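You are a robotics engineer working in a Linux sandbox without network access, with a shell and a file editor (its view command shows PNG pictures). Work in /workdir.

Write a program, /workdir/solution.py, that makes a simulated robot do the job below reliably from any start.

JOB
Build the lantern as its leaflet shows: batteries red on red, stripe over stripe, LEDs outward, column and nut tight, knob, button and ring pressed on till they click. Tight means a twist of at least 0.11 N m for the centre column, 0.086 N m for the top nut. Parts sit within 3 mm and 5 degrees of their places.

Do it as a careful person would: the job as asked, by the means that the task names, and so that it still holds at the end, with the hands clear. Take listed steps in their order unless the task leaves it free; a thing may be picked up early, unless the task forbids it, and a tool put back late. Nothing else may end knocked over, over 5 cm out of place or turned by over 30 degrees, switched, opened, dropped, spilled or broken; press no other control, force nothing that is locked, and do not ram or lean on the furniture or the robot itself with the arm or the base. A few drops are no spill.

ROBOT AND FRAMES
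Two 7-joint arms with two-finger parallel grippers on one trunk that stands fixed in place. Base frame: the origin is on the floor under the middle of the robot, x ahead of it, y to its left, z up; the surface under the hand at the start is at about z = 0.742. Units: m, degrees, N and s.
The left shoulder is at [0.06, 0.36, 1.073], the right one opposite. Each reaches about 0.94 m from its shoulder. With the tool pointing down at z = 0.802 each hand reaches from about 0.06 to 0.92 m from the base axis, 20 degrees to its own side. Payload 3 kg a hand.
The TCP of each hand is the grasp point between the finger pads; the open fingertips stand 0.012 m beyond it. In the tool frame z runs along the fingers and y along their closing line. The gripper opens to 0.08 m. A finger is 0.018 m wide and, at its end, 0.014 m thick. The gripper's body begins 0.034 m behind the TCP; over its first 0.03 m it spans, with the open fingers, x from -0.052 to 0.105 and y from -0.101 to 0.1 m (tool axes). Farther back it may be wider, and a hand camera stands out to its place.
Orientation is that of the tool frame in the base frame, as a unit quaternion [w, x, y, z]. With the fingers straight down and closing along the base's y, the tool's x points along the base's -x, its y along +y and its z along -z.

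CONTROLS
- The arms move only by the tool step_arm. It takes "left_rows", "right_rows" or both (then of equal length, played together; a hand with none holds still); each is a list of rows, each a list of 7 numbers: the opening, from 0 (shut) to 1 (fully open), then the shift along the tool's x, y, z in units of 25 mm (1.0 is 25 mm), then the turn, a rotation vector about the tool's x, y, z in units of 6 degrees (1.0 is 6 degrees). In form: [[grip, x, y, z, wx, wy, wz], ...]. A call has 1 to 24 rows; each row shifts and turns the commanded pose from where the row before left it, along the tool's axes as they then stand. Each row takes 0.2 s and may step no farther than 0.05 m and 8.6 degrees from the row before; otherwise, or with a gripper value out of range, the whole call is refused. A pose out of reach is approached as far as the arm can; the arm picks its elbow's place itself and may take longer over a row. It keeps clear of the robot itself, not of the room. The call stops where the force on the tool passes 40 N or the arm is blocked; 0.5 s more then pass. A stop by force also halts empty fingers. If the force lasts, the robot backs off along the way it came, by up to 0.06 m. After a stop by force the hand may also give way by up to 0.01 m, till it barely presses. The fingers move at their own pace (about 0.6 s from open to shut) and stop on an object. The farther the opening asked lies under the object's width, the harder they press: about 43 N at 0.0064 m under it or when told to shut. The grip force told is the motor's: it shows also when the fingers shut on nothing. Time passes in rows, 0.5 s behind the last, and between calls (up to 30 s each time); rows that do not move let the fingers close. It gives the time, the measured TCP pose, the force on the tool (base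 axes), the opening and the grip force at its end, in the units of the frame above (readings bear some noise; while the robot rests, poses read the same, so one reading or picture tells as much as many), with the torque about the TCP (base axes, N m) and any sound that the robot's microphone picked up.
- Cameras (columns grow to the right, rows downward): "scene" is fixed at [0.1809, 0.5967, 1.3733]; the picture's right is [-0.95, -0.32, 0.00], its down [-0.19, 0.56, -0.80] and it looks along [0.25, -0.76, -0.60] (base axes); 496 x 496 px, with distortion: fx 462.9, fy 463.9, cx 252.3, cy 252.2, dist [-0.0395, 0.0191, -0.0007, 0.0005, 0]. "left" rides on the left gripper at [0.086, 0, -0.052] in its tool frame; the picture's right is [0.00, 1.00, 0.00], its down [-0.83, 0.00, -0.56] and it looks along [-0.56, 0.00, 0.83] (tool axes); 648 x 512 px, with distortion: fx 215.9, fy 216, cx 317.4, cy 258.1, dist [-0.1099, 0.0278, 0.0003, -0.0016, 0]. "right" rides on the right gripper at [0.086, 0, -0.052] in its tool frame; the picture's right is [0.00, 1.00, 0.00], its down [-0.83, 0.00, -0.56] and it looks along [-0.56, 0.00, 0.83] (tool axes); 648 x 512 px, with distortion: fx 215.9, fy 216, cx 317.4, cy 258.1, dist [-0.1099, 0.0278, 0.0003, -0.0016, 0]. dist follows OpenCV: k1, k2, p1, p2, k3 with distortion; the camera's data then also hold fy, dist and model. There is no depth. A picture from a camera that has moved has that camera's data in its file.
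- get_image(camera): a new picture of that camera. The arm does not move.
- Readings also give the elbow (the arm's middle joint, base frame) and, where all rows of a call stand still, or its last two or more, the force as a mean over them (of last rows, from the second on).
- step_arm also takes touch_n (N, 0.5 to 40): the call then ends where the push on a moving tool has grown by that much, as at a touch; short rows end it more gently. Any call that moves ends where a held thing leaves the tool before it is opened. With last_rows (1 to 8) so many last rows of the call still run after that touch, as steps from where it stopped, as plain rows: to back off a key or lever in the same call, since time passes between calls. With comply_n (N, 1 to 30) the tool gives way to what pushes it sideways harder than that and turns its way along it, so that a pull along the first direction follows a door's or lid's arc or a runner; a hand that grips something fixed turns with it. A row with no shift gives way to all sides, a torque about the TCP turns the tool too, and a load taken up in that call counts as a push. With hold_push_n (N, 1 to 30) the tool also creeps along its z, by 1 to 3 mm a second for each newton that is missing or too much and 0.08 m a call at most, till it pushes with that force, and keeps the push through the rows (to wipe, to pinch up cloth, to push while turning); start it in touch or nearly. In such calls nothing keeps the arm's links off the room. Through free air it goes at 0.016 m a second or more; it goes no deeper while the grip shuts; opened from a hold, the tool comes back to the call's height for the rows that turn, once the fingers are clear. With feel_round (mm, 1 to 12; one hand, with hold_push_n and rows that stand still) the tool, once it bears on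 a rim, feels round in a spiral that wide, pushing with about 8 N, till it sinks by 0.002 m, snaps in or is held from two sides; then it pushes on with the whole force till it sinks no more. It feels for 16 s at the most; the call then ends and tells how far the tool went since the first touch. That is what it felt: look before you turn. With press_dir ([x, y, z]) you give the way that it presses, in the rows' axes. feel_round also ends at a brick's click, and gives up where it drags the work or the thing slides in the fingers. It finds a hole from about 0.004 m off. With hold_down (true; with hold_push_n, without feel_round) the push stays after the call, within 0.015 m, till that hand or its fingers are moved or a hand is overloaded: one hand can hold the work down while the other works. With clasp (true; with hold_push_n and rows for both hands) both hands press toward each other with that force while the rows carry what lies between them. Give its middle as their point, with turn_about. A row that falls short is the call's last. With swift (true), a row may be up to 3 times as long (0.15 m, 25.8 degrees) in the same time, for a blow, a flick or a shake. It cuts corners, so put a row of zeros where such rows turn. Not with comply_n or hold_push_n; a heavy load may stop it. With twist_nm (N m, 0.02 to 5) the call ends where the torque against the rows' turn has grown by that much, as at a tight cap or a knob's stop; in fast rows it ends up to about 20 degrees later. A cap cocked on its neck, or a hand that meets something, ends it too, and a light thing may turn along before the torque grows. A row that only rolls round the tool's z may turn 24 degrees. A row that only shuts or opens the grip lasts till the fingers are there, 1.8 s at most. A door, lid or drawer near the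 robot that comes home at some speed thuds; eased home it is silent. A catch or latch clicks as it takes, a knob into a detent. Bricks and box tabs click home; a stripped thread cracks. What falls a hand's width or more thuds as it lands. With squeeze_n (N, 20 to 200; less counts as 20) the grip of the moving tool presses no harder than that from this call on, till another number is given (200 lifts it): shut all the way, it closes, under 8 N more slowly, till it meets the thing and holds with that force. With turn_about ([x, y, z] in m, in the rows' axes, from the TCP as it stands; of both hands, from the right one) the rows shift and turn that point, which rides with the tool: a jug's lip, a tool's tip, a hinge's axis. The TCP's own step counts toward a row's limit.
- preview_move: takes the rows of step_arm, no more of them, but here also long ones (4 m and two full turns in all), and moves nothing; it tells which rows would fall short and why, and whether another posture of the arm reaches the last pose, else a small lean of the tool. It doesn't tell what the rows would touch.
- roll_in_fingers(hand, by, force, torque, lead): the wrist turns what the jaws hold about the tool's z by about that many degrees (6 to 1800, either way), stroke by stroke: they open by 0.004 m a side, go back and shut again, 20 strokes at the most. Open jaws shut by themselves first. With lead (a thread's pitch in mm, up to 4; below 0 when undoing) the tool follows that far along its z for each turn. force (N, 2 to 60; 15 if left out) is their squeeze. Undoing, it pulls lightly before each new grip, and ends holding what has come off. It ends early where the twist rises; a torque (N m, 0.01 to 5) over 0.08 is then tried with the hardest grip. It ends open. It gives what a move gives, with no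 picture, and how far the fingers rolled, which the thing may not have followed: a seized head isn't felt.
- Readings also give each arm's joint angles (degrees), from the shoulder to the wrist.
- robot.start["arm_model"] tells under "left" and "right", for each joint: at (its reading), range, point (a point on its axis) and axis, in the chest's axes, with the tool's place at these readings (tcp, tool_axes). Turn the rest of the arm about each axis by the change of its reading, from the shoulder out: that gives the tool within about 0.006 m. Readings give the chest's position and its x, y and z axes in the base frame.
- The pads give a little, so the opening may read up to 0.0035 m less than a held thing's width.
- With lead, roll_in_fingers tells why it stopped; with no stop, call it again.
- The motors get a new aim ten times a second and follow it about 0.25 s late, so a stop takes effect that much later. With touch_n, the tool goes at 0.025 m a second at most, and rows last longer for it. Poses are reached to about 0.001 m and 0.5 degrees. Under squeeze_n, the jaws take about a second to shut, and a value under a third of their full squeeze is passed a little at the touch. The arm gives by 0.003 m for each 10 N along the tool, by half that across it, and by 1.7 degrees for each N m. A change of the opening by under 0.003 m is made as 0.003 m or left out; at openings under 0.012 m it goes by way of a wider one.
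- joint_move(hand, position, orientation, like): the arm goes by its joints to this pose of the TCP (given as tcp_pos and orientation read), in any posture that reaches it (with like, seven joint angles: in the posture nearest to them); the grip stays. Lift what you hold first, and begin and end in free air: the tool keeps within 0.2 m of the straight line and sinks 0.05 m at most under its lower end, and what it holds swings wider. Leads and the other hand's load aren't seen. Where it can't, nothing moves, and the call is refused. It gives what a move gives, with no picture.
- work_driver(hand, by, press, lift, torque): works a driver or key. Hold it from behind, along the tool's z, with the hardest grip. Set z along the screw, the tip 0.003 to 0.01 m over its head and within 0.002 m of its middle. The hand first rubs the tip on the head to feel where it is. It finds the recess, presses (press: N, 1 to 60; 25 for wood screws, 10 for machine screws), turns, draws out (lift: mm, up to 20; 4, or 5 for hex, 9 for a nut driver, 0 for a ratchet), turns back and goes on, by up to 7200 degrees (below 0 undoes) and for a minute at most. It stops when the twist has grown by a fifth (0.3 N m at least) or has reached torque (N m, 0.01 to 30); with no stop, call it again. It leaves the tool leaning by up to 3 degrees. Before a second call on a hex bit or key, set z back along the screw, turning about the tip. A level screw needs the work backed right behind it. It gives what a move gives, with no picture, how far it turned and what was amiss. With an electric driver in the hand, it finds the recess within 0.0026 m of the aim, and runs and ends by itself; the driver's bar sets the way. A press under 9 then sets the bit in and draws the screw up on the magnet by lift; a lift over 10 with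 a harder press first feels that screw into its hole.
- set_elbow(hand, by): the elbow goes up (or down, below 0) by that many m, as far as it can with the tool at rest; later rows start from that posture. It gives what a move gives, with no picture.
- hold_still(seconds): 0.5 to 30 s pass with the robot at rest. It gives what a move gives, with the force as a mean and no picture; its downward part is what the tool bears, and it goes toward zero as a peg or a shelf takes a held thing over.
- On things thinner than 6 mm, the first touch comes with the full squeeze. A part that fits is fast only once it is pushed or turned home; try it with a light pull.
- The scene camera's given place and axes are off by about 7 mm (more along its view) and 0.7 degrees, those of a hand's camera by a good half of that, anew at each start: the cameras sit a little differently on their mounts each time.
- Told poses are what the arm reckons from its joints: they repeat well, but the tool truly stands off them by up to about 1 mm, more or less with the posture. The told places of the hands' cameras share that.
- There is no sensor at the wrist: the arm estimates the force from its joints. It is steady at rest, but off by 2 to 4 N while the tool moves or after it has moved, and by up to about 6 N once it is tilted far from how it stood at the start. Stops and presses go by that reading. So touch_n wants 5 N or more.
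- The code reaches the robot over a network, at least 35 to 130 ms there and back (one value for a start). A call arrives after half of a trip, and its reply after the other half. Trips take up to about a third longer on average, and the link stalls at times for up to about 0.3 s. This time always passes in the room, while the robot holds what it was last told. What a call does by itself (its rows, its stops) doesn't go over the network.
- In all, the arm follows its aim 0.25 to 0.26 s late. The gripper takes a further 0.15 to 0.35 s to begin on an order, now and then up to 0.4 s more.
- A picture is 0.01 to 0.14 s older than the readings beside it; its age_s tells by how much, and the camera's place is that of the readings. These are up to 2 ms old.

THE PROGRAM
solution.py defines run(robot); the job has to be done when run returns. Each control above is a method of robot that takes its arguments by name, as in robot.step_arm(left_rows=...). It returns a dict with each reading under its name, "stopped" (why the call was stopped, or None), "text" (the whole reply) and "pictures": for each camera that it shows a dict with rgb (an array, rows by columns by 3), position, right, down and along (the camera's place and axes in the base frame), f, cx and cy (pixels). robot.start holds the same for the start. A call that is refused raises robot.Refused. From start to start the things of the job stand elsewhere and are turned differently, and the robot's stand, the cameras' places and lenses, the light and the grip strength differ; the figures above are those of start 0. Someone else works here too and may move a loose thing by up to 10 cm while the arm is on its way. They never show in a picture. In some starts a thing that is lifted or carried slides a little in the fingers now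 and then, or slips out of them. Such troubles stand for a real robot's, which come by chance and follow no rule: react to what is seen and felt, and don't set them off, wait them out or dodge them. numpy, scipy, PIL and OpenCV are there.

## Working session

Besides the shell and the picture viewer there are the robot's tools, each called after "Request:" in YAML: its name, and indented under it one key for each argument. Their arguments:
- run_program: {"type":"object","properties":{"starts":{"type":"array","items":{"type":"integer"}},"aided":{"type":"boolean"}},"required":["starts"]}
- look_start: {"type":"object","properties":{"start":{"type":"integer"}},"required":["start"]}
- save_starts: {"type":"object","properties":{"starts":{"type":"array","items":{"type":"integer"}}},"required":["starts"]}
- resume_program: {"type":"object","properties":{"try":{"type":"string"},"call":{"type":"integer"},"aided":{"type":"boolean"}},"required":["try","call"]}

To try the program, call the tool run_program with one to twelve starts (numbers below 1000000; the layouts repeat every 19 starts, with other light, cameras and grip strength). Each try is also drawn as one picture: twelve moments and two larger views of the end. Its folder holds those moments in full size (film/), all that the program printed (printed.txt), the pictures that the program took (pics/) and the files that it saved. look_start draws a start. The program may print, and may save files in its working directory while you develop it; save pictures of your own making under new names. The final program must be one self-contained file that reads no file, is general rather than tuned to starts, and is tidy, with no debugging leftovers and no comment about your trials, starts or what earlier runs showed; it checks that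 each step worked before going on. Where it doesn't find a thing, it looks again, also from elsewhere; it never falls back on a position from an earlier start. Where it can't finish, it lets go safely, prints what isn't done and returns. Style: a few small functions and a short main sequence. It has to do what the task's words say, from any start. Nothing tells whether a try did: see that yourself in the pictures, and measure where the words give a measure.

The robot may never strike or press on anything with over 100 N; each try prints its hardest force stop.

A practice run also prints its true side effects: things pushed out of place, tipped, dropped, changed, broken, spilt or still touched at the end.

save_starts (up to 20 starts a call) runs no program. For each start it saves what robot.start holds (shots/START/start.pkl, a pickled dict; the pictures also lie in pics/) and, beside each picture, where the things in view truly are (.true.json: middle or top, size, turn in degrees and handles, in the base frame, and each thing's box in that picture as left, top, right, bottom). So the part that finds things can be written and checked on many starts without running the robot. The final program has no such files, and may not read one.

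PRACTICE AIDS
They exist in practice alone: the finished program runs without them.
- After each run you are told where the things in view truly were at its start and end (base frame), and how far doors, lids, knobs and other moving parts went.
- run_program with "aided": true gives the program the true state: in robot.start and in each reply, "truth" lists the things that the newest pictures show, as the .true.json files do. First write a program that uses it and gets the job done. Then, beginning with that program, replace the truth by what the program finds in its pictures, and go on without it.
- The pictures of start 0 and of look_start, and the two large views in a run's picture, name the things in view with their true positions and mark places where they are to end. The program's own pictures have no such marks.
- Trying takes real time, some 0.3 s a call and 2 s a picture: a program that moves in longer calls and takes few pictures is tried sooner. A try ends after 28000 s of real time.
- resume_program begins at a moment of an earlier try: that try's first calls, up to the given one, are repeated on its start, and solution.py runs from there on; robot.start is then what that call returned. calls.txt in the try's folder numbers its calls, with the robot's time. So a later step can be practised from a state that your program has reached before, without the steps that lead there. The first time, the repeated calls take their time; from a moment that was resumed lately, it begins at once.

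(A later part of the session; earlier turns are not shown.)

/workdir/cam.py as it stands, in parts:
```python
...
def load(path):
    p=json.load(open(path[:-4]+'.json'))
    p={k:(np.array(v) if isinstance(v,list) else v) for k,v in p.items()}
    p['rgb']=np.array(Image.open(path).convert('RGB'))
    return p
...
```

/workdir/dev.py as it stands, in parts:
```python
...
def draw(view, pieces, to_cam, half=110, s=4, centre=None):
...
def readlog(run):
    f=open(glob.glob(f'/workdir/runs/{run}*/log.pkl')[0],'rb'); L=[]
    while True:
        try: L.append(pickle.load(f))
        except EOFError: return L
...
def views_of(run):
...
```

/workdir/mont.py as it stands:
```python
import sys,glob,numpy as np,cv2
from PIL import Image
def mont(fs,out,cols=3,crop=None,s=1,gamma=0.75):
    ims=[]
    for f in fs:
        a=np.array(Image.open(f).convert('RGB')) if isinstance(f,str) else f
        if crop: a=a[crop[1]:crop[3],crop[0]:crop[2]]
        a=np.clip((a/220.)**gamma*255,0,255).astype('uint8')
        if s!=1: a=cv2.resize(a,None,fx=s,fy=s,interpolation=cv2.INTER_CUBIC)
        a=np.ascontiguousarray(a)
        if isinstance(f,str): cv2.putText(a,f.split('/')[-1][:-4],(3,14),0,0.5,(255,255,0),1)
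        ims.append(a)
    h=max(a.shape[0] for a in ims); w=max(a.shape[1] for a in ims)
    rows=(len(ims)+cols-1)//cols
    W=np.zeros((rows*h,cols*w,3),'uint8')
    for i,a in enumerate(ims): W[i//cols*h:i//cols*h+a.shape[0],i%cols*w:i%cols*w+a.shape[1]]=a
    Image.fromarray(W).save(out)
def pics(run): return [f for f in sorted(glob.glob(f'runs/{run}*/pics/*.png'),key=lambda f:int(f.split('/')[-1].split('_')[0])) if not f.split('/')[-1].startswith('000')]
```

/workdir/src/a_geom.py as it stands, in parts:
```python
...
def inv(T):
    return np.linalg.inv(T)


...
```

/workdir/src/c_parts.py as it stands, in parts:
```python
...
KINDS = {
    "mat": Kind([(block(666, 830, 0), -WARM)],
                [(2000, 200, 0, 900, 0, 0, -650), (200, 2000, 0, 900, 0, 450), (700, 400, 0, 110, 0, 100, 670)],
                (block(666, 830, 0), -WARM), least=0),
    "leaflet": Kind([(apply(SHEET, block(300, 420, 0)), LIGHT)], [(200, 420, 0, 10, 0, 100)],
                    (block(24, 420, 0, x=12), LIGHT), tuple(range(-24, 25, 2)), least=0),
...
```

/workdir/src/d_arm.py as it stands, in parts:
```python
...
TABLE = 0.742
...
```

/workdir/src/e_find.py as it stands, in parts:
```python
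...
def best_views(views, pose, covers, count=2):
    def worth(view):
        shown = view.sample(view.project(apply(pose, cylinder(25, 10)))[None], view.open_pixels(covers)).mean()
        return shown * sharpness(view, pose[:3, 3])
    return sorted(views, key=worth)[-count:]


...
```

View /workdir/tmp/b.png

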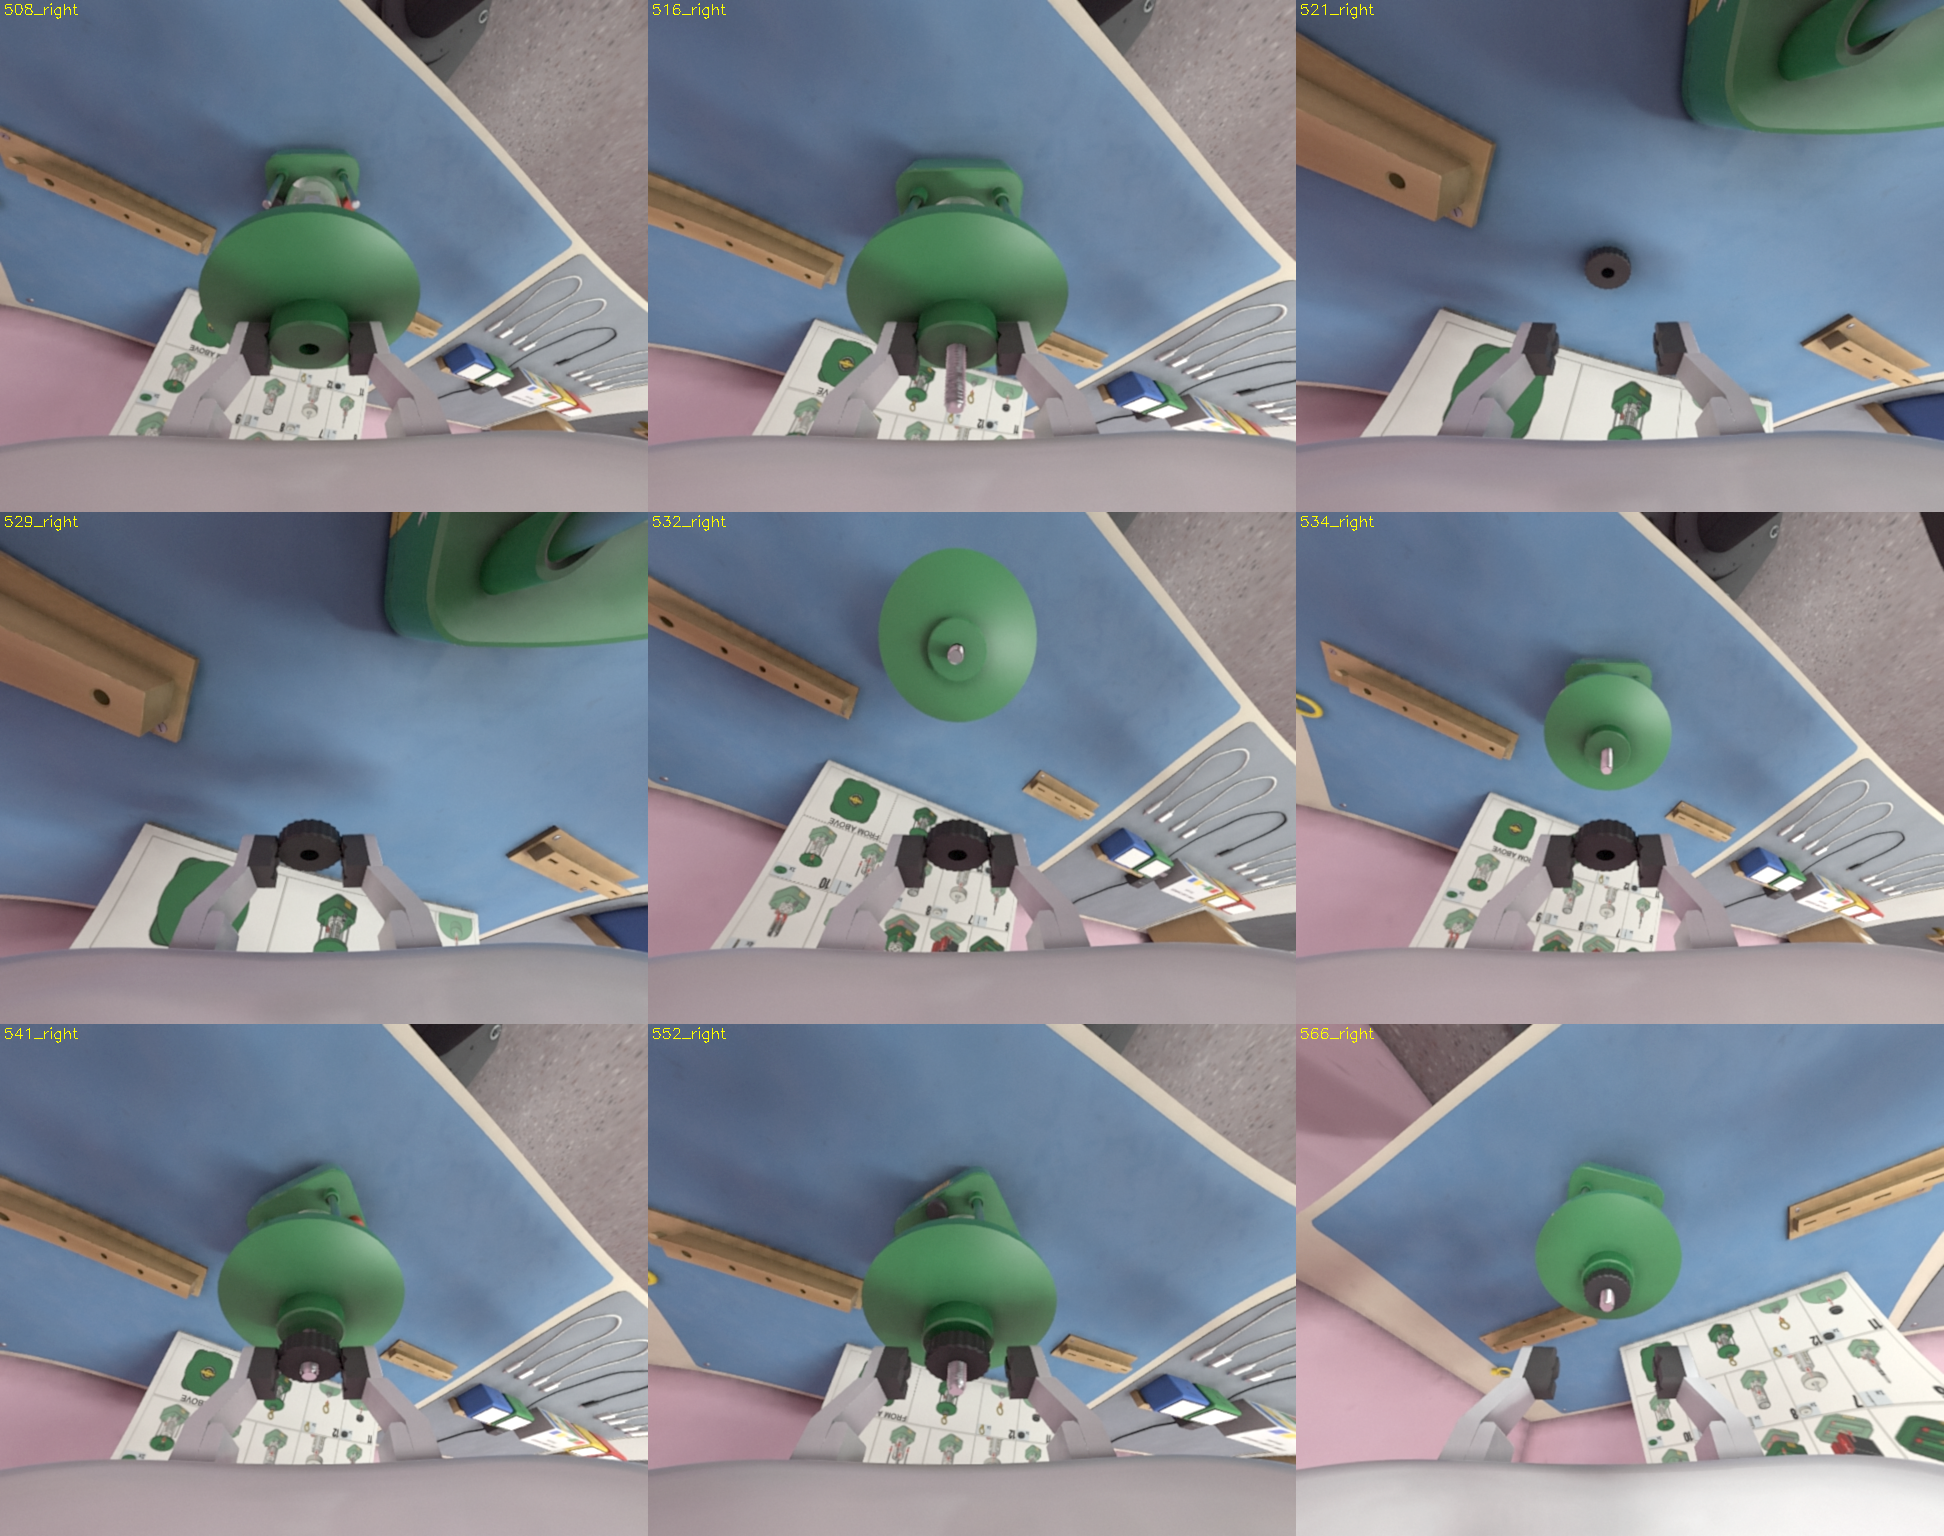

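```bash
cd /workdir && for d in runs/009* runs/010* runs/011* runs/014* runs/021*; do echo $d $(stat -c %y $d/calls.txt | cut -c12-19) $(stat -c %y $d/log.pkl | cut -c12-19) $(stat -c %w $d/log.pkl| cut -c12-19) $(wc -l < $d/calls.txt) $(tail -1 $d/calls.txt | cut -c1-60); done; python3 - <<'E'
from dev import *
L=readlog('021')
for t in L[-1][2].get('truth',[]) or L[0][2]['truth']: print(t)
E
```

```text
runs/009_start19 00:00:00 10:16:15 10:15:57 17 17 25.8 s step_arm
runs/009_start20 00:00:00 10:16:14 10:15:57 17 17 25.5 s step_arm
runs/010_start21 00:00:00 10:17:16 10:17:00 17 17 27.8 s step_arm
runs/010_start22 00:00:00 10:17:33 10:17:18 17 17 26.8 s step_arm
runs/010_start23 00:00:00 10:17:25 10:17:10 17 17 26.7 s step_arm
runs/010_start24 00:00:00 10:17:25 10:17:10 17 17 26.6 s step_arm
runs/010_start25 00:00:00 10:17:33 10:17:18 17 17 27.4 s step_arm
runs/010_start26 00:00:00 10:17:16 10:17:01 17 17 26.7 s step_arm
runs/010_start27 00:00:00 10:17:24 10:17:09 17 17 26.8 s step_arm
runs/010_start28 00:00:00 10:17:16 10:17:01 17 17 26.6 s step_arm
runs/010_start30 00:00:00 10:17:24 10:17:09 17 17 27.3 s step_arm
runs/010_start35 00:00:00 10:17:16 10:17:01 17 17 26.6 s step_arm
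runs/011_start17 00:00:00 10:39:25 10:36:37 90 90 169.5 s get_image
runs/014_start17 00:00:00 11:01:45 10:55:10 289 289 585.6 s get_image
runs/021_start17 00:00:00 12:33:11 12:14:51 505 505 1262.7 s get_image
{'name': 'lantern base', 'centre': [0.525, -0.097, 0.752], 'size': [0.1, 0.1, 0.02], 'yaw': -38.0, 'tilt': 0, 'foot_top_z': [0.742, 0.762]}
{'name': 'lantern deck', 'centre': [0.525, -0.097, 0.778], 'size': [0.1, 0.1, 0.052], 'yaw': -38.0, 'tilt': 0, 'foot_top_z': [0.752, 0.804]}
{'name': 'led board', 'centre': [0.514, -0.088, 0.827], 'size': [0.014, 0.002, 0.07], 'yaw': -129.0, 'tilt': 2, 'foot_top_z': [0.792, 0.862]}
{'name': 'led board', 'centre': [0.533, -0.086, 0.827], 'size': [0.014, 0.002, 0.07], 'yaw': 142.0, 'tilt': 3, 'foot_top_z': [0.792, 0.862]}
{'name': 'guard rod', 'centre': [0.569, -0.092, 0.834], 'size': [0.006, 0.006, 0.091], 'yaw': -157.0, 'tilt': 0, 'foot_top_z': [0.788, 0.879]}
{'name': 'guard rod', 'centre': [0.52, -0.053, 0.834], 'size': [0.006, 0.006, 0.091], 'yaw': -67.0, 'tilt': 0, 'foot_top_z': [0.788, 0.879]}
{'name': 'guard rod', 'centre': [0.482, -0.102, 0.834], 'size': [0.006, 0.006, 0.091], 'yaw': 35.0, 'tilt': 0, 'foot_top_z': [0.788, 0.879]}
{'name': 'board retainer', 'centre': [0.524, -0.097, 0.863], 'size': [0.05, 0.05, 0.014], 'yaw': 59.0, 'tilt': 0, 'foot_top_z': [0.856, 0.87]}
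{'name': 'clear globe', 'centre': [0.525, -0.096, 0.834], 'size': [0.058, 0.058, 0.092], 'yaw': 74.0, 'tilt': 0, 'foot_top_z': [0.788, 0.88]}
{'name': 'lantern hood', 'centre': [0.525, -0.097, 0.887], 'size': [0.108, 0.108, 0.028], 'yaw': 65.0, 'tilt': 0, 'foot_top_z': [0.873, 0.901]}
{'name': 'dimmer knob', 'centre': [0.5, -0.128, 0.795], 'size': [0.017, 0.017, 0.014], 'yaw': -47.0, 'tilt': 0, 'foot_top_z': [0.788, 0.803]}
{'name': 'switch button', 'centre': [0.55, -0.065, 0.795], 'size': [0.014, 0.014, 0.014], 'yaw': 24.0, 'tilt': 0, 'foot_top_z': [0.788, 0.803]}
{'name': 'centre column', 'centre': [0.525, -0.097, 0.837], 'size': [0.018, 0.018, 0.176], 'yaw': -150.0, 'tilt': 0, 'foot_top_z': [0.749, 0.925]}
{'name': 'top nut', 'centre': [0.525, -0.097, 0.907], 'size': [0.03, 0.03, 0.012], 'yaw': -147.0, 'tilt': 0, 'foot_top_z': [0.901, 0.913]}
{'name': 'hanging ring', 'centre': [0.755, -0.489, 0.747], 'size': [0.038, 0.016, 0.048], 'yaw': 148.0, 'tilt': 95, 'foot_top_z': [0.736, 0.758]}
{'name': 'lantern leaflet', 'centre': [0.872, 0.015, 0.875], 'size': [0.42, 0.193, 0.265], 'yaw': -89.0, 'tilt': 0, 'foot_top_z': [0.742, 1.007]}
```

```bash
cd /workdir && python3 - <<'E'
from dev import *
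ims=[]
for r in ['008_start7','008_start13','009_start19','009_start20','010_start21','010_start22','010_start23']:
    L,V=views_of(r)
    if not glob.glob(f'tmp/det_{r}.pkl'): continue
    S,M=pickle.load(open(f'tmp/det_{r}.pkl','rb'))
    V=V[:6]
    for v,m in zip(V,M): v.mount=m
    for v in best_views(V,S['ring'],[]):
        ims.append(draw(v,KINDS['ring'].looks,inv(v.camera)@S['ring'],30,5))
mont(ims,'tmp/a.png',5,gamma=1)
E
```

```text
(no output)
```

View /workdir/tmp/a.png

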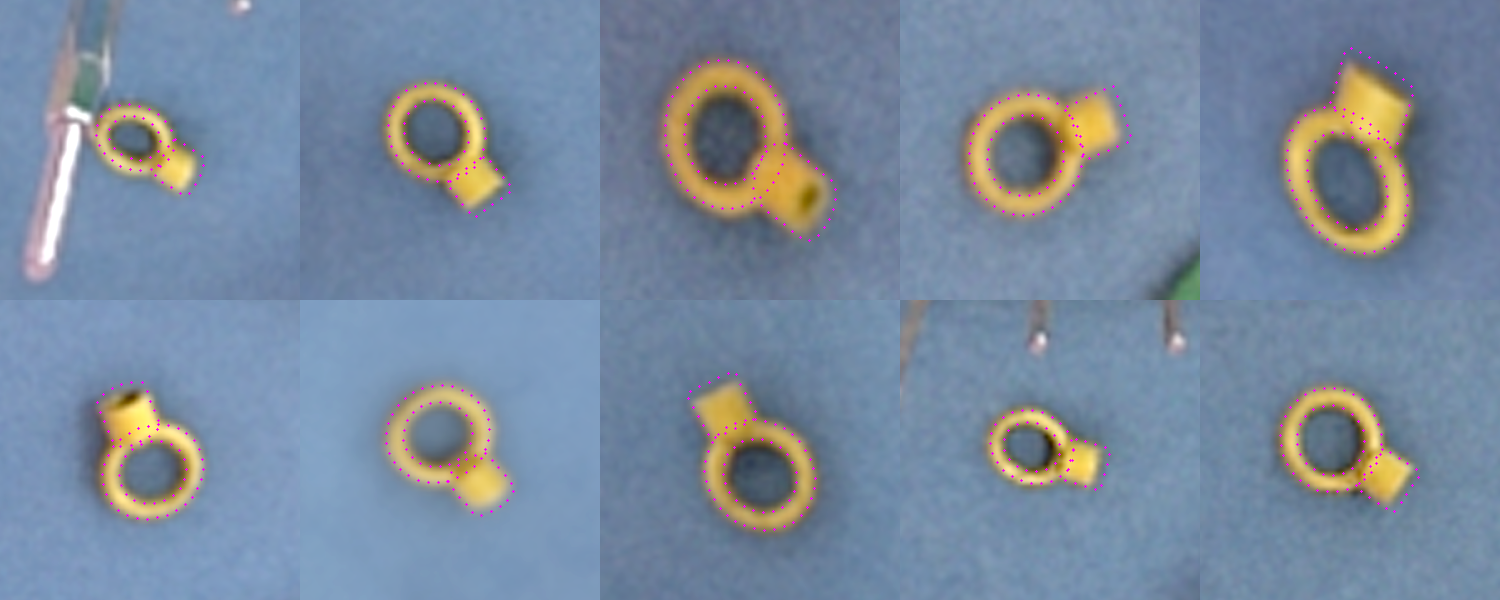

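```bash
cd /workdir && python3 - <<'E'
from dev import *
import json
for s in range(19):
    for f in glob.glob(f'shots/{s}/pics/*.true.json'):
        for t in json.load(open(f))['things']:
            if 'ring' in t['name']: print(s,t)
for r in ['008_start7','009_start19','009_start20','010_start21','010_start22','010_start23']:
    L=readlog(r)
    for l in L:
        ts=[t for t in l[2].get('truth',[]) if 'ring' in t['name']]
        if ts: print(r,ts[0]); break
for r in ['011','012','014','018','021']:
    L,V=views_of(r)
    print(r,[(v.n,v.side[0],round(v.width*1000,1),round((v.tool[2,3]-TABLE)*1000)) for v in V])
E
```

```text
011 [(4, 'l', 80.0, 303), (6, 'l', 80.0, 303), (8, 'l', 80.0, 303), (11, 'r', 80.0, 302), (13, 'r', 80.0, 304), (15, 'r', 80.0, 303), (18, 'l', 80.0, 80), (28, 'l', 64.8, 90), (30, 'l', 64.8, 85), (38, 'l', 79.6, 85), (42, 'l', 79.6, 80), (52, 'l', 64.8, 90), (55, 'l', 64.8, 84), (63, 'l', 79.6, 84), (68, 'r', 69.9, 102), (78, 'r', 50.7, 110), (80, 'r', 50.7, 121), (89, 'r', 69.7, 110)]
012 [(3, 'l', 30.4, 67), (12, 'l', 12.9, 77), (14, 'l', 12.9, 114), (18, 'l', 12.9, 64), (33, 'l', 12.9, 60), (37, 'l', 22.0, 105), (40, 'l', 30.0, 68), (46, 'l', 15.8, 77), (48, 'l', 15.8, 115), (55, 'l', 15.8, 69), (70, 'l', 15.8, 63), (74, 'l', 25.6, 110)]
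014 [(2, 'l', 19.9, 119), (8, 'l', 1.5, 109), (11, 'l', 1.5, 154), (21, 'l', 19.6, 120), (30, 'l', 0.9, 110), (32, 'l', 0.9, 154), (41, 'l', 19.9, 119), (48, 'l', 0.9, 110), (51, 'l', 0.9, 154), (62, 'r', 20.3, 121), (69, 'r', 1.5, 110), (71, 'r', 1.5, 154), (82, 'r', 24.5, 216), (89, 'r', 7.6, 216), (91, 'r', 7.6, 290), (96, 'r', 7.6, 241), (103, 'r', 7.6, 171), (111, 'r', 14.4, 167)]
018 [(6, 'r', 30.0, 208), (9, 'l', 69.5, 69), (15, 'l', 48.6, 68), (18, 'l', 48.6, 224), (25, 'l', 48.6, 148), (29, 'l', 64.6, 198), (33, 'r', 80.0, 141), (39, 'r', 57.6, 140), (42, 'r', 57.6, 296), (47, 'r', 57.6, 148), (51, 'r', 74.7, 198)]
021 [(13, 'r', 5.3, 141), (17, 'r', 5.3, 181), (36, 'r', 5.9, 141), (40, 'r', 5.9, 181), (59, 'r', 5.3, 140), (64, 'r', 5.3, 181), (80, 'r', 5.3, 141), (84, 'r', 5.3, 181), (94, 'r', 55.5, 79), (103, 'r', 34.4, 80), (106, 'r', 34.4, 230), (108, 'r', 34.4, 230), (116, 'r', 34.4, 160), (121, 'r', 45.2, 67), (129, 'r', 29.1, 67), (132, 'r', 29.1, 253), (134, 'r', 29.1, 253), (140, 'r', 28.9, 186), (147, 'r', 45.0, 176), (161, 'r', 44.8, 227)]
```

```bash
cd /workdir && grep -h -i "ring" runs/*/printed.txt | head; python3 - <<'E'
from dev import *
sel={'011':[28,30,78,80],'012':[12,14,46,48],'014':[8,11,30,32,89,91],'018':[15,18,39,42],'021':[13,17]}
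ims=[]
for r,ns in sel.items():
    L,V=views_of(r)
    for v in V:
        if v.n in ns:
            a=np.clip(v.image[110:430,160:480,:3],0,255).astype('uint8')
            ims.append(a)
mont(ims,'tmp/a.png',5,s=1.2)
E
```

```text
ring 0 0 [ 0.0003 -0.0015  0.    ] [-61.7, 34.5, 58.8, 106.4, -34.6, 58.8, 11.5] []
find ring 0.69 [np.float64(0.25)] [ 758.13 -483.87 -126.59]
    B.travel(arm, viewpose(B.scene['ring'][:3, 3], yaw, lean, 0.13 if lean <= 0 else 0.15)); arm.look()
```

View /workdir/tmp/a.png

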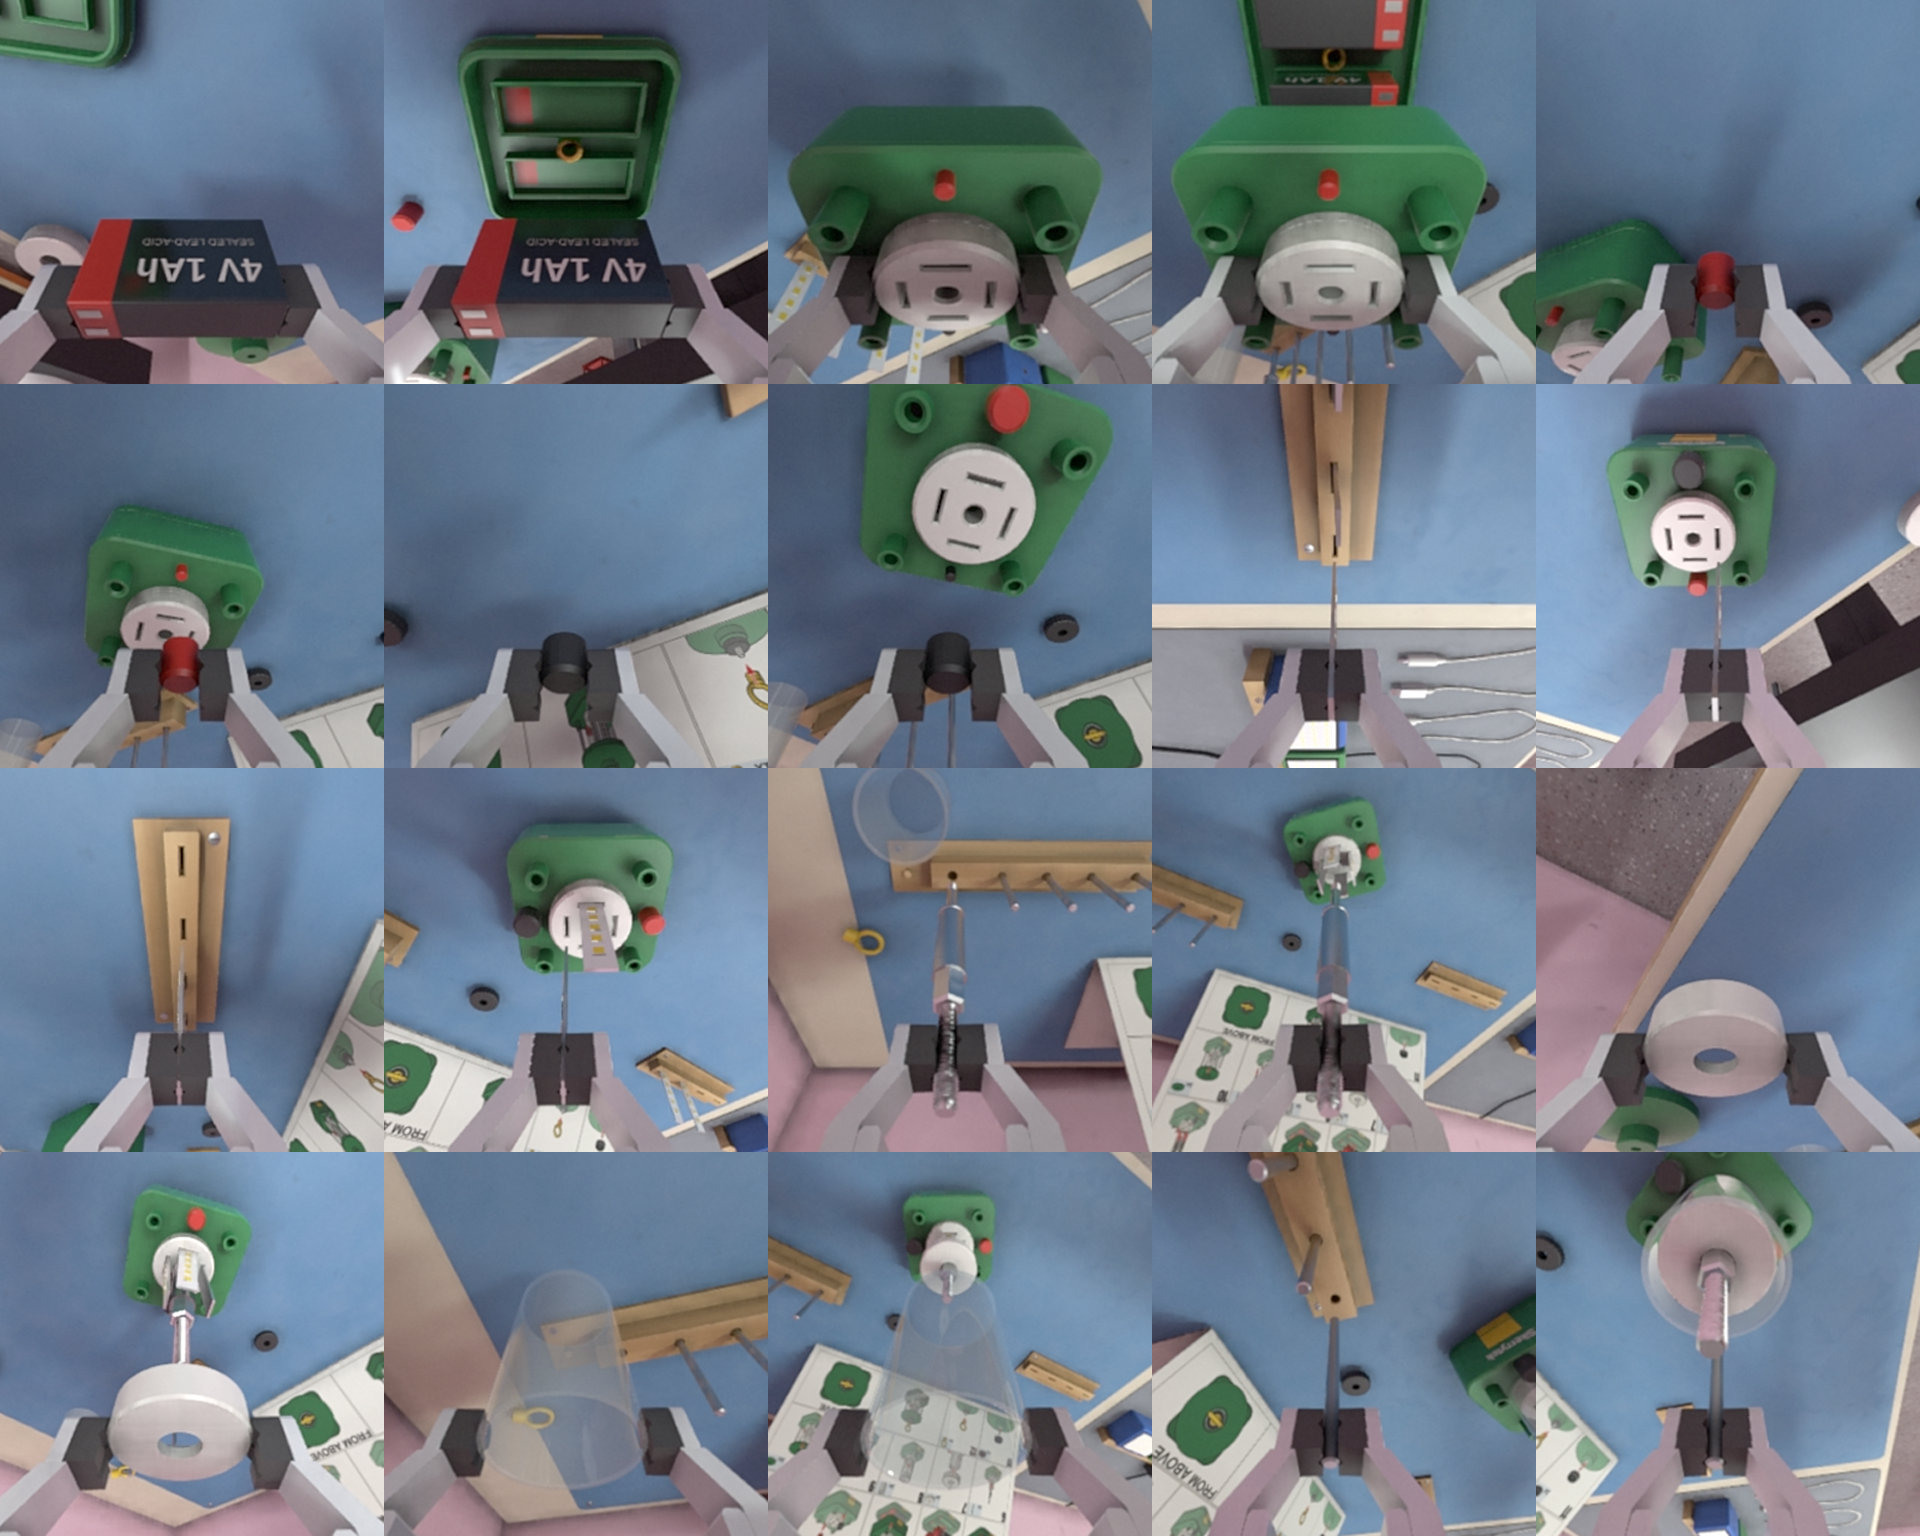

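```bash
cd /workdir && for f in e1 e2 e3 e4 e5 e6 e7 e8 e9; do echo "#### $f"; cat $f.py; done; python3 - <<'E'
from dev import *
import json, collections
c=collections.Counter()
for s in range(19):
    for f in glob.glob(f'shots/{s}/pics/*scene.true.json'):
        for t in json.load(open(f))['things']:
            if 'led' in t['name']: c[round(t['yaw']/10)*10]+=1
print(c)
L=readlog('013')
for n,kw,r in L:
    if 'snap' in r.get('text',''): print({k:v for k,v in r.items() if k!='truth'}); break
print(readlog('011')[0][2]['arm_model']['right']['range'])
E
```

```text
#### e1
def run(robot):
    B = begin(robot); B.built['base'] = np.eye(4)
    for name, y in (('battery 1', 0.0193), ('battery 2', -0.0193)):
        place = frame((0, y, 0.004))
        grips = [pointing((0, 0, 0.030), yaw) for yaw in (90, -90)]
        arm, grip, _, _ = B.plan(name, grips, 0.08, B.scene['base'] @ place, (0,), without=('base',))
        take(B, name, arm, grip, 0.08)
        goal = lambda: B.scene['base'] @ place @ inv(B.held[name][1])
        B.travel(arm, raised(goal(), 0.05))
        lantern_look(B, arm, 'base')
        B.settle(arm, raised(goal(), 0.02)); say(arm, 'over', vec(inv(goal()) @ arm.pose))
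        hit = B.probe(arm, (0, 0, -0.026), 6, 0.0015); say(arm, 'in', hit, vec(inv(goal()) @ arm.pose))
        arm.follow([arm.aim] * 3); say(arm, 'rest', vec(inv(goal()) @ arm.pose))
        release(B, name, arm, place, 0.08)
        arm.look(); tell(B, 'battery', 'base'); save_state(B, name)
    name = 'deck'; place = frame((0, 0, 0.0105))
    grips = [pointing((0, 0, 0.050), yaw) for yaw in (90, -90)]
    arm, grip, _, _ = B.plan(name, grips, 0.07, B.scene['base'] @ place, (0,), without=('base',))
    take(B, name, arm, grip, 0.07)
    goal = lambda: B.scene['base'] @ place @ inv(B.held[name][1])
    B.travel(arm, raised(goal(), 0.06) @ frame((0.06, 0, 0)) @ frame((-0.12, 0, 0)))
    lantern_look(B, arm, 'base')
    B.travel(arm, raised(goal(), 0.06)); save_state(B, 'deck over')
    B.settle(arm, raised(goal(), 0.03)); say(arm, 'over', vec(inv(goal()) @ arm.pose))
    hit = B.probe(arm, (0, 0, -0.04), 6, 0.0015); say(arm, 'in', hit, vec(inv(goal()) @ arm.pose))
    arm.follow([arm.aim] * 3); say(arm, 'rest', vec(inv(goal()) @ arm.pose))
    release(B, name, arm, place, 0.07)
    arm.look(); tell(B, 'deck', 'base'); save_state(B, name)
#### e2
def run(robot):
    B = begin(robot)
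    for name, y, op in (('button', 0.040, 0.022), ('knob', -0.040, 0.025)):
        place = frame((0, y, 0.048))
        grips = [pointing((0, 0, 0.017))]
        arm, grip, a, b = B.plan(name, grips, op, raised(B.scene['base'] @ place, 0.004), ALL, ALL)
        B.scene[name] = B.scene[name] @ frame(yaw=a); place = place @ frame(yaw=b)
        take(B, name, arm, grip, 0.03); arm.opening = 0
        goal = lambda: B.scene['base'] @ place @ inv(B.held[name][1])
        B.travel(arm, raised(goal(), 0.05))
        lantern_look(B, arm, 'deck')
        arm.move(raised(goal(), 0.022)); arm.settle(raised(goal(), 0.012)); say(arm, 'over', off(arm, goal())); save_state(B, name + ' over')
        hit = arm.probe(raised(goal(), -0.006), 6, 0.001); say(arm, 'in', hit, off(arm, goal()))
        arm.look()
        for k in range(14):
            ok = arm.follow([raised(arm.pose, -0.001)] * 3); say(arm, 'push', off(arm, goal()))
            if arm.force[2] > 30 or not ok: break
        arm.look()
        arm.move(raised(arm.pose, arm.force[2] * 0.0003))
        release(B, name, arm, place, op)
        arm.look(); tell(B, 'knob', 'deck', 'button'); save_state(B, name)
#### e3
def run(robot):
    B = begin(robot); arm = B.arms[0]
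    B.built['button'] = frame((0, 0.04, 0.046)); B.built['knob'] = frame((0, -0.04, 0.046)); B.set_lantern(B.scene['base'])
    arm.grip(0)
    goal = B.scene['knob'] @ pointing((0, 0, 0.026), -90)
    arm.move(raised(goal, 0.02)); arm.settle(raised(goal, 0.006))
    hit = arm.probe(raised(goal, -0.006), 6, 0.001); say(arm, 'touch', hit, off(arm, goal))
    for f in (10, 14, 18, 22, 26, 30):
        arm.follow([arm.pose] * 4, hold_push_n=f); say(arm, 'press', f, off(arm, goal))
    arm.move(raised(arm.pose, 0.04), step=0.01); tell(B, 'knob'); save_state(B, 'pressed')
    for k in range(4):
        name = f'board {k+1}'
        place = frame(yaw=90 * k) @ frame((-0.015, 0, 0.050))
        grips = [pointing((0, 0, 0.064), yaw) for yaw in (90, -90)]
        arm, grip, a, b = B.plan(name, grips, 0.014, B.scene['base'] @ place, (0,), without=('deck', 'base'))
        arm.opening = 0.03
        B.travel(arm, raised(B.scene[name] @ grip @ frame(yaw=90 if k % 2 else 0), 0.05)); arm.look()
        take(B, name, arm, grip, 0.02, lift=0.04)
        goal = lambda: B.scene['base'] @ place @ inv(B.held[name][1])
        B.travel(arm, raised(goal(), 0.04))
        lantern_look(B, arm, 'deck'); save_state(B, name + ' over')
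        arm.move(raised(goal(), 0.025)); arm.settle(raised(goal(), 0.016)); say(arm, 'over', off(arm, goal()))
        hit = arm.probe(raised(goal(), -0.008), 6, 0.001); say(arm, 'in', hit, off(arm, goal()))
        arm.look()
        release(B, name, arm, place, 0.013)
        arm.look(); tell(B, 'led'); save_state(B, name)
#### e4
def run(robot):
    B = begin(robot)
    for k in range(4):
        name = f'board {k+1}'
        place = frame(yaw=90 * k) @ frame((-0.015, 0, 0.050))
        grips = [pointing((0, 0, 0.064), yaw) for yaw in (90, -90)]
        arm, grip, a, b = B.plan(name, grips, 0.014, B.scene['base'] @ place, (0,), without=('deck', 'base'))
        take(B, name, arm, grip, 0.02, lift=0.04)
        goal = lambda: B.scene['base'] @ place @ inv(B.held[name][1])
        B.travel(arm, raised(goal(), 0.04))
        lantern_look(B, arm, 'deck')
        arm.move(raised(goal(), 0.025)); arm.settle(raised(goal(), 0.014))
        hit = arm.probe(raised(goal(), -0.008), 6, 0.001); say(arm, 'in', hit, off(arm, goal()))
        release(B, name, arm, place, 0.013)
    tell(B, 'led'); save_state(B, 'boards')
    name = 'column'; place = frame((0, 0, 0.0065))
    arm, grip, a, b = B.plan(name, [pointing((0, 0, 0.160))], 0.02, B.scene['base'] @ place, ALL, ALL)
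    B.scene[name] = B.scene[name] @ frame(yaw=a); place = place @ frame(yaw=b)
    take(B, name, arm, grip, 0.025, lift=0.05)
    goal = lambda: B.scene['base'] @ place @ inv(B.held[name][1])
    B.travel(arm, raised(goal(), 0.125))
    lantern_look(B, arm, 'deck')
    arm.settle(raised(goal(), 0.075)); lantern_look(B, arm, 'deck')
    arm.settle(raised(goal(), 0.060)); say(arm, 'over', off(arm, goal())); save_state(B, 'column over')
    hit = arm.probe(raised(goal(), -0.004), 6, 0.0015); say(arm, 'in', hit, off(arm, goal()))
    arm.look(); tell(B, 'column', 'base'); save_state(B, 'column in')
    for k in range(3):
        arm.read(B.robot.roll_in_fingers(hand=arm.side, by=720, force=15, torque=0.15, lead=1.0)); say(arm, 'roll', off(arm, goal())); print(extras(arm.reply))
        tell(B, 'column', 'base')
    arm.look()
#### e5
def run(robot):
    B = begin(robot); arm = B.arms[1]
    for _ in range(4):
        roll(B, arm, by=720, force=15, torque=0.05, lead=1.25)
        if 'stopped:' in arm.reply['text']: break
    yaws(B, 'column', 'base'); save_state(B, 'seated')
    for tq in (0.08, 0.11, 0.15, 0.15, 0.2, 0.25, 0.3, 0.4):
        roll(B, arm, by=60, force=15, torque=tq, lead=1.25); yaws(B, 'column', 'base')
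#### e6
def run(robot):
    B = begin(robot); arm = B.arms[1]
    arm.grip(0.024)
    hit = arm.probe(raised(arm.pose, -0.024), 6, 0.001); say(arm, 'palm', hit); arm.look()
    arm.grip(0); say(arm, 'hex'); arm.look(); yaws(B, 'column', 'base'); save_state(B, 'hex')
    arm.follow([arm.pose] * 4, hold_push_n=14); say(arm, 'push')
    for tq in (0.05, 0.1, 0.1, 0.15, 0.2, 0.3):
        turn(B, arm, 40, hold_push_n=14, twist_nm=tq); yaws(B, 'column', 'base')
        turn(B, arm, -2, hold_push_n=14)
    arm.look()
#### e7
def run(robot):
    B = begin(robot); arm = B.arms[1]
    arm.follow([arm.pose] * 4, hold_push_n=14)
    turn(B, arm, 46, hold_push_n=14, twist_nm=0.2); yaws(B, 'column', 'base')
    B.set_lantern(frame((*arm.pose[:2, 3], TABLE), 32))
    release(B, 'column', arm, frame((0, 0, 0.007)), 0.03, 0.06); lantern_look(B, arm, 'deck'); save_state(B, 'column')
    for name, h, op, z in (('retainer', 0.019, 0.065, 0.109), ('globe', 0.091, 0.075, 0.046)):
        place = frame((0, 0, z))
        arm, grip, a, b = B.plan(name, [pointing((0, 0, h))], op, raised(B.scene['base'] @ place, 0.035), ALL, ALL)
        B.scene[name] = B.scene[name] @ frame(yaw=a); place = place @ frame(yaw=b)
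        take(B, name, arm, grip, op + 0.005, lift=0.05, squeeze=20); tell(B, name)
        goal = lambda: B.scene['base'] @ place @ inv(B.held[name][1])
        B.travel(arm, raised(goal(), 0.205 - z))
        lantern_look(B, arm, 'deck')
        arm.settle(raised(goal(), 0.19 - z)); say(arm, 'over', off(arm, goal())); save_state(B, name + ' over')
        hit = arm.probe(raised(goal(), -0.004), 6, 0.002); say(arm, 'in', hit, off(arm, goal()))
        arm.look(); tell(B, name); save_state(B, name + ' in')
        release(B, name, arm, place, op, 0.05); arm.look(); tell(B, name, 'base'); save_state(B, name)
#### e8
def run(robot):
    B = begin(robot)
    B.built['retainer'] = frame((0, 0, 0.114)); B.set_lantern(B.scene['base'])
    for k in range(4):
        name = f'rod {k+1}'; place = frame(yaw=90 * k) @ frame((0.031, 0.031, 0.048), 45)
        arm, grip, a, b = B.plan(name, [pointing((0, 0, 0.085))], 0.014, B.scene['base'] @ place, ALL, ALL, without=('deck',))
        B.scene[name] = B.scene[name] @ frame(yaw=a); place = place @ frame(yaw=b)
        take(B, name, arm, grip, 0.022, lift=0.05)
        goal = lambda: B.scene['base'] @ place @ inv(B.held[name][1])
        B.travel(arm, raised(goal(), 0.05))
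        lantern_look(B, arm, 'deck'); save_state(B, name + ' over')
        arm.move(raised(goal(), 0.03)); arm.settle(raised(goal(), 0.018))
        hit = arm.probe(raised(goal(), -0.008), 6, 0.001); say(arm, 'in', hit, off(arm, goal()))
        release(B, name, arm, place, 0.016)
    arm.look(); tell(B, 'rod'); save_state(B, 'rods')
    name = 'hood'; place = frame((0, 0, 0.132))
    arm, grip, a, b = B.plan(name, [pointing((0, 0, 0.030))], 0.05, B.scene['base'] @ place, ALL, ALL)
    B.scene[name] = B.scene[name] @ frame(yaw=a); place = place @ frame(yaw=b)
    take(B, name, arm, grip, 0.055, lift=0.05); underside(B, arm)
    goal = lambda: B.scene['base'] @ place @ inv(B.held[name][1])
    B.travel(arm, raised(goal(), 0.07) @ frame((-0.07, 0, 0)))
    lantern_look(B, arm, 'deck'); arm.move(raised(goal(), 0.07))
    arm.settle(raised(goal(), 0.055)); say(arm, 'over', off(arm, goal())); save_state(B, name + ' over')
    hit = arm.probe(raised(goal(), -0.008), 6, 0.0015); say(arm, 'in', hit, off(arm, goal()))
    arm.look(); tell(B, name); save_state(B, name + ' in')
    release(B, name, arm, place, 0.05, 0.05); arm.look(); tell(B, name, 'base', 'rod'); save_state(B, name)
#### e9
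def run(robot):
    B = begin(robot)
    B.built['hood'] = frame((0, 0, 0.131)); B.set_lantern(B.scene['base'])
    name = 'nut'; place = frame((0, 0, 0.159))
    arm, grip, a, b = B.plan(name, [pointing((0, 0, 0.014))], 0.04, B.scene['base'] @ place, ALL, ALL)
    B.scene[name] = B.scene[name] @ frame(yaw=a); place = place @ frame(yaw=b)
    take(B, name, arm, grip, 0.045, lift=0.05); underside(B, arm)
    goal = lambda: B.scene['base'] @ place @ inv(B.held[name][1])
    B.travel(arm, raised(goal(), 0.05))
    lantern_look(B, arm, 'deck'); B.scene['hood'] = refit(B, 'hood', [arm.look()], [])
    arm.settle(raised(goal(), 0.03)); say(arm, 'over', off(arm, goal())); save_state(B, name + ' over')
    hit = arm.probe(raised(goal(), -0.002), 6, 0.001); say(arm, 'in', hit, off(arm, goal()))
    arm.look(); save_state(B, name + ' in')
    for k in range(12):
        roll(B, arm, by=1800, force=15, torque=0.05, lead=1.25)
        if k in (0, 1): arm.look()
        if 'stopped:' in arm.reply['text']: break
    arm.look(); yaws(B, 'nut', 'base', 'column'); save_state(B, 'nut seated')
    arm.grip(0)
    for tq in (0.1, 0.15, 0.2):
        arm.follow([arm.pose] * 4, hold_push_n=12)
        turn(B, arm, 46, hold_push_n=12, twist_nm=tq); yaws(B, 'nut', 'base', 'column')
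    release(B, name, arm, place, 0.045, 0.05); arm.look(); save_state(B, 'nut')
    arm = B.arms[1]; arm.opening = 0.08
    for yaw, lean in ((0, 0), (60, -20), (120, 0), (100, 25)):
        B.travel(arm, viewpose(B.scene['ring'][:3, 3], yaw, lean, 0.13 if lean <= 0 else 0.15)); arm.look()
Counter({-90: 76})
{'stopped': None, 'text': "t: 284.5\nleft_tcp_pos: [0.5434, -0.1264, 0.8141]\nleft_orientation: [0.004, 0.422, 0.907, 0.001]\nleft_force: [-4.0, 3.8, 21.7]\nleft_mean force: [-4.35, 4.96, 20.82]\nleft_torque: [0.1, -0.12, 0.09]\nleft_gripper_width: 0.0\nleft_grasp_force: 22.0\nleft_joint angles: [29.5, 44.9, 18.0, 93.8, -18.7, 43.8, 6.3]\nleft_elbow: [0.29, 0.2, 1.2411]\nright_tcp_pos: [0.3294, -0.3693, 1.1304]\nright_orientation: [0.003, -0.003, 1.0, -0.003]\nright_force: [0.6, -0.2, 0.3]\nright_mean force: [0.58, -0.16, 0.3]\nright_torque: [-0.06, 0.13, 0.1]\nright_gripper_width: 0.0697\nright_grasp_force: 0.1\nright_joint angles: [15.3, -56.5, -12.7, 154.6, -11.0, 81.1, 9.5]\nright_elbow: [-0.147, -0.4349, 1.315]\nleft joints allow a turn about the tool's z of: [230.0, -150.0]\nchest position: [-0.0004, 0.0002, 1.0731]\nchest axes: [[1.0, 0.0, 0.0005], [0.0, 1.0, -0.0002], [-0.0005, 0.0002, 1.0]]\nheard: snap", 't': 284.5, 'left_tcp_pos': [0.5434, -0.1264, 0.8141], 'left_orientation': [0.004, 0.422, 0.907, 0.001], 'left_force': [-4.0, 3.8, 21.7], 'left_mean force': [-4.35, 4.96, 20.82], 'left_torque': [0.1, -0.12, 0.09], 'left_gripper_width': 0.0, 'left_grasp_force': 22.0, 'left_joint angles': [29.5, 44.9, 18.0, 93.8, -18.7, 43.8, 6.3], 'left_elbow': [0.29, 0.2, 1.2411], 'right_tcp_pos': [0.3294, -0.3693, 1.1304], 'right_orientation': [0.003, -0.003, 1.0, -0.003], 'right_force': [0.6, -0.2, 0.3], 'right_mean force': [0.58, -0.16, 0.3], 'right_torque': [-0.06, 0.13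, 0.1], 'right_gripper_width': 0.0697, 'right_grasp_force': 0.1, 'right_joint angles': [15.3, -56.5, -12.7, 154.6, -11.0, 81.1, 9.5], 'right_elbow': [-0.147, -0.4349, 1.315], "left joints allow a turn about the tool's z of": [230.0, -150.0], 'chest position': [-0.0004, 0.0002, 1.0731], 'chest axes': [[1.0, 0.0, 0.0005], [0.0, 1.0, -0.0002], [-0.0005, 0.0002, 1.0]], 'heard': 'snap'}
[[-164.0, 164.0], [-99.0, 99.0], [-164.0, 164.0], [6.0, 174.0], [-164.0, 164.0], [-33.0, 179.0], [-209.0, 119.0]]
```

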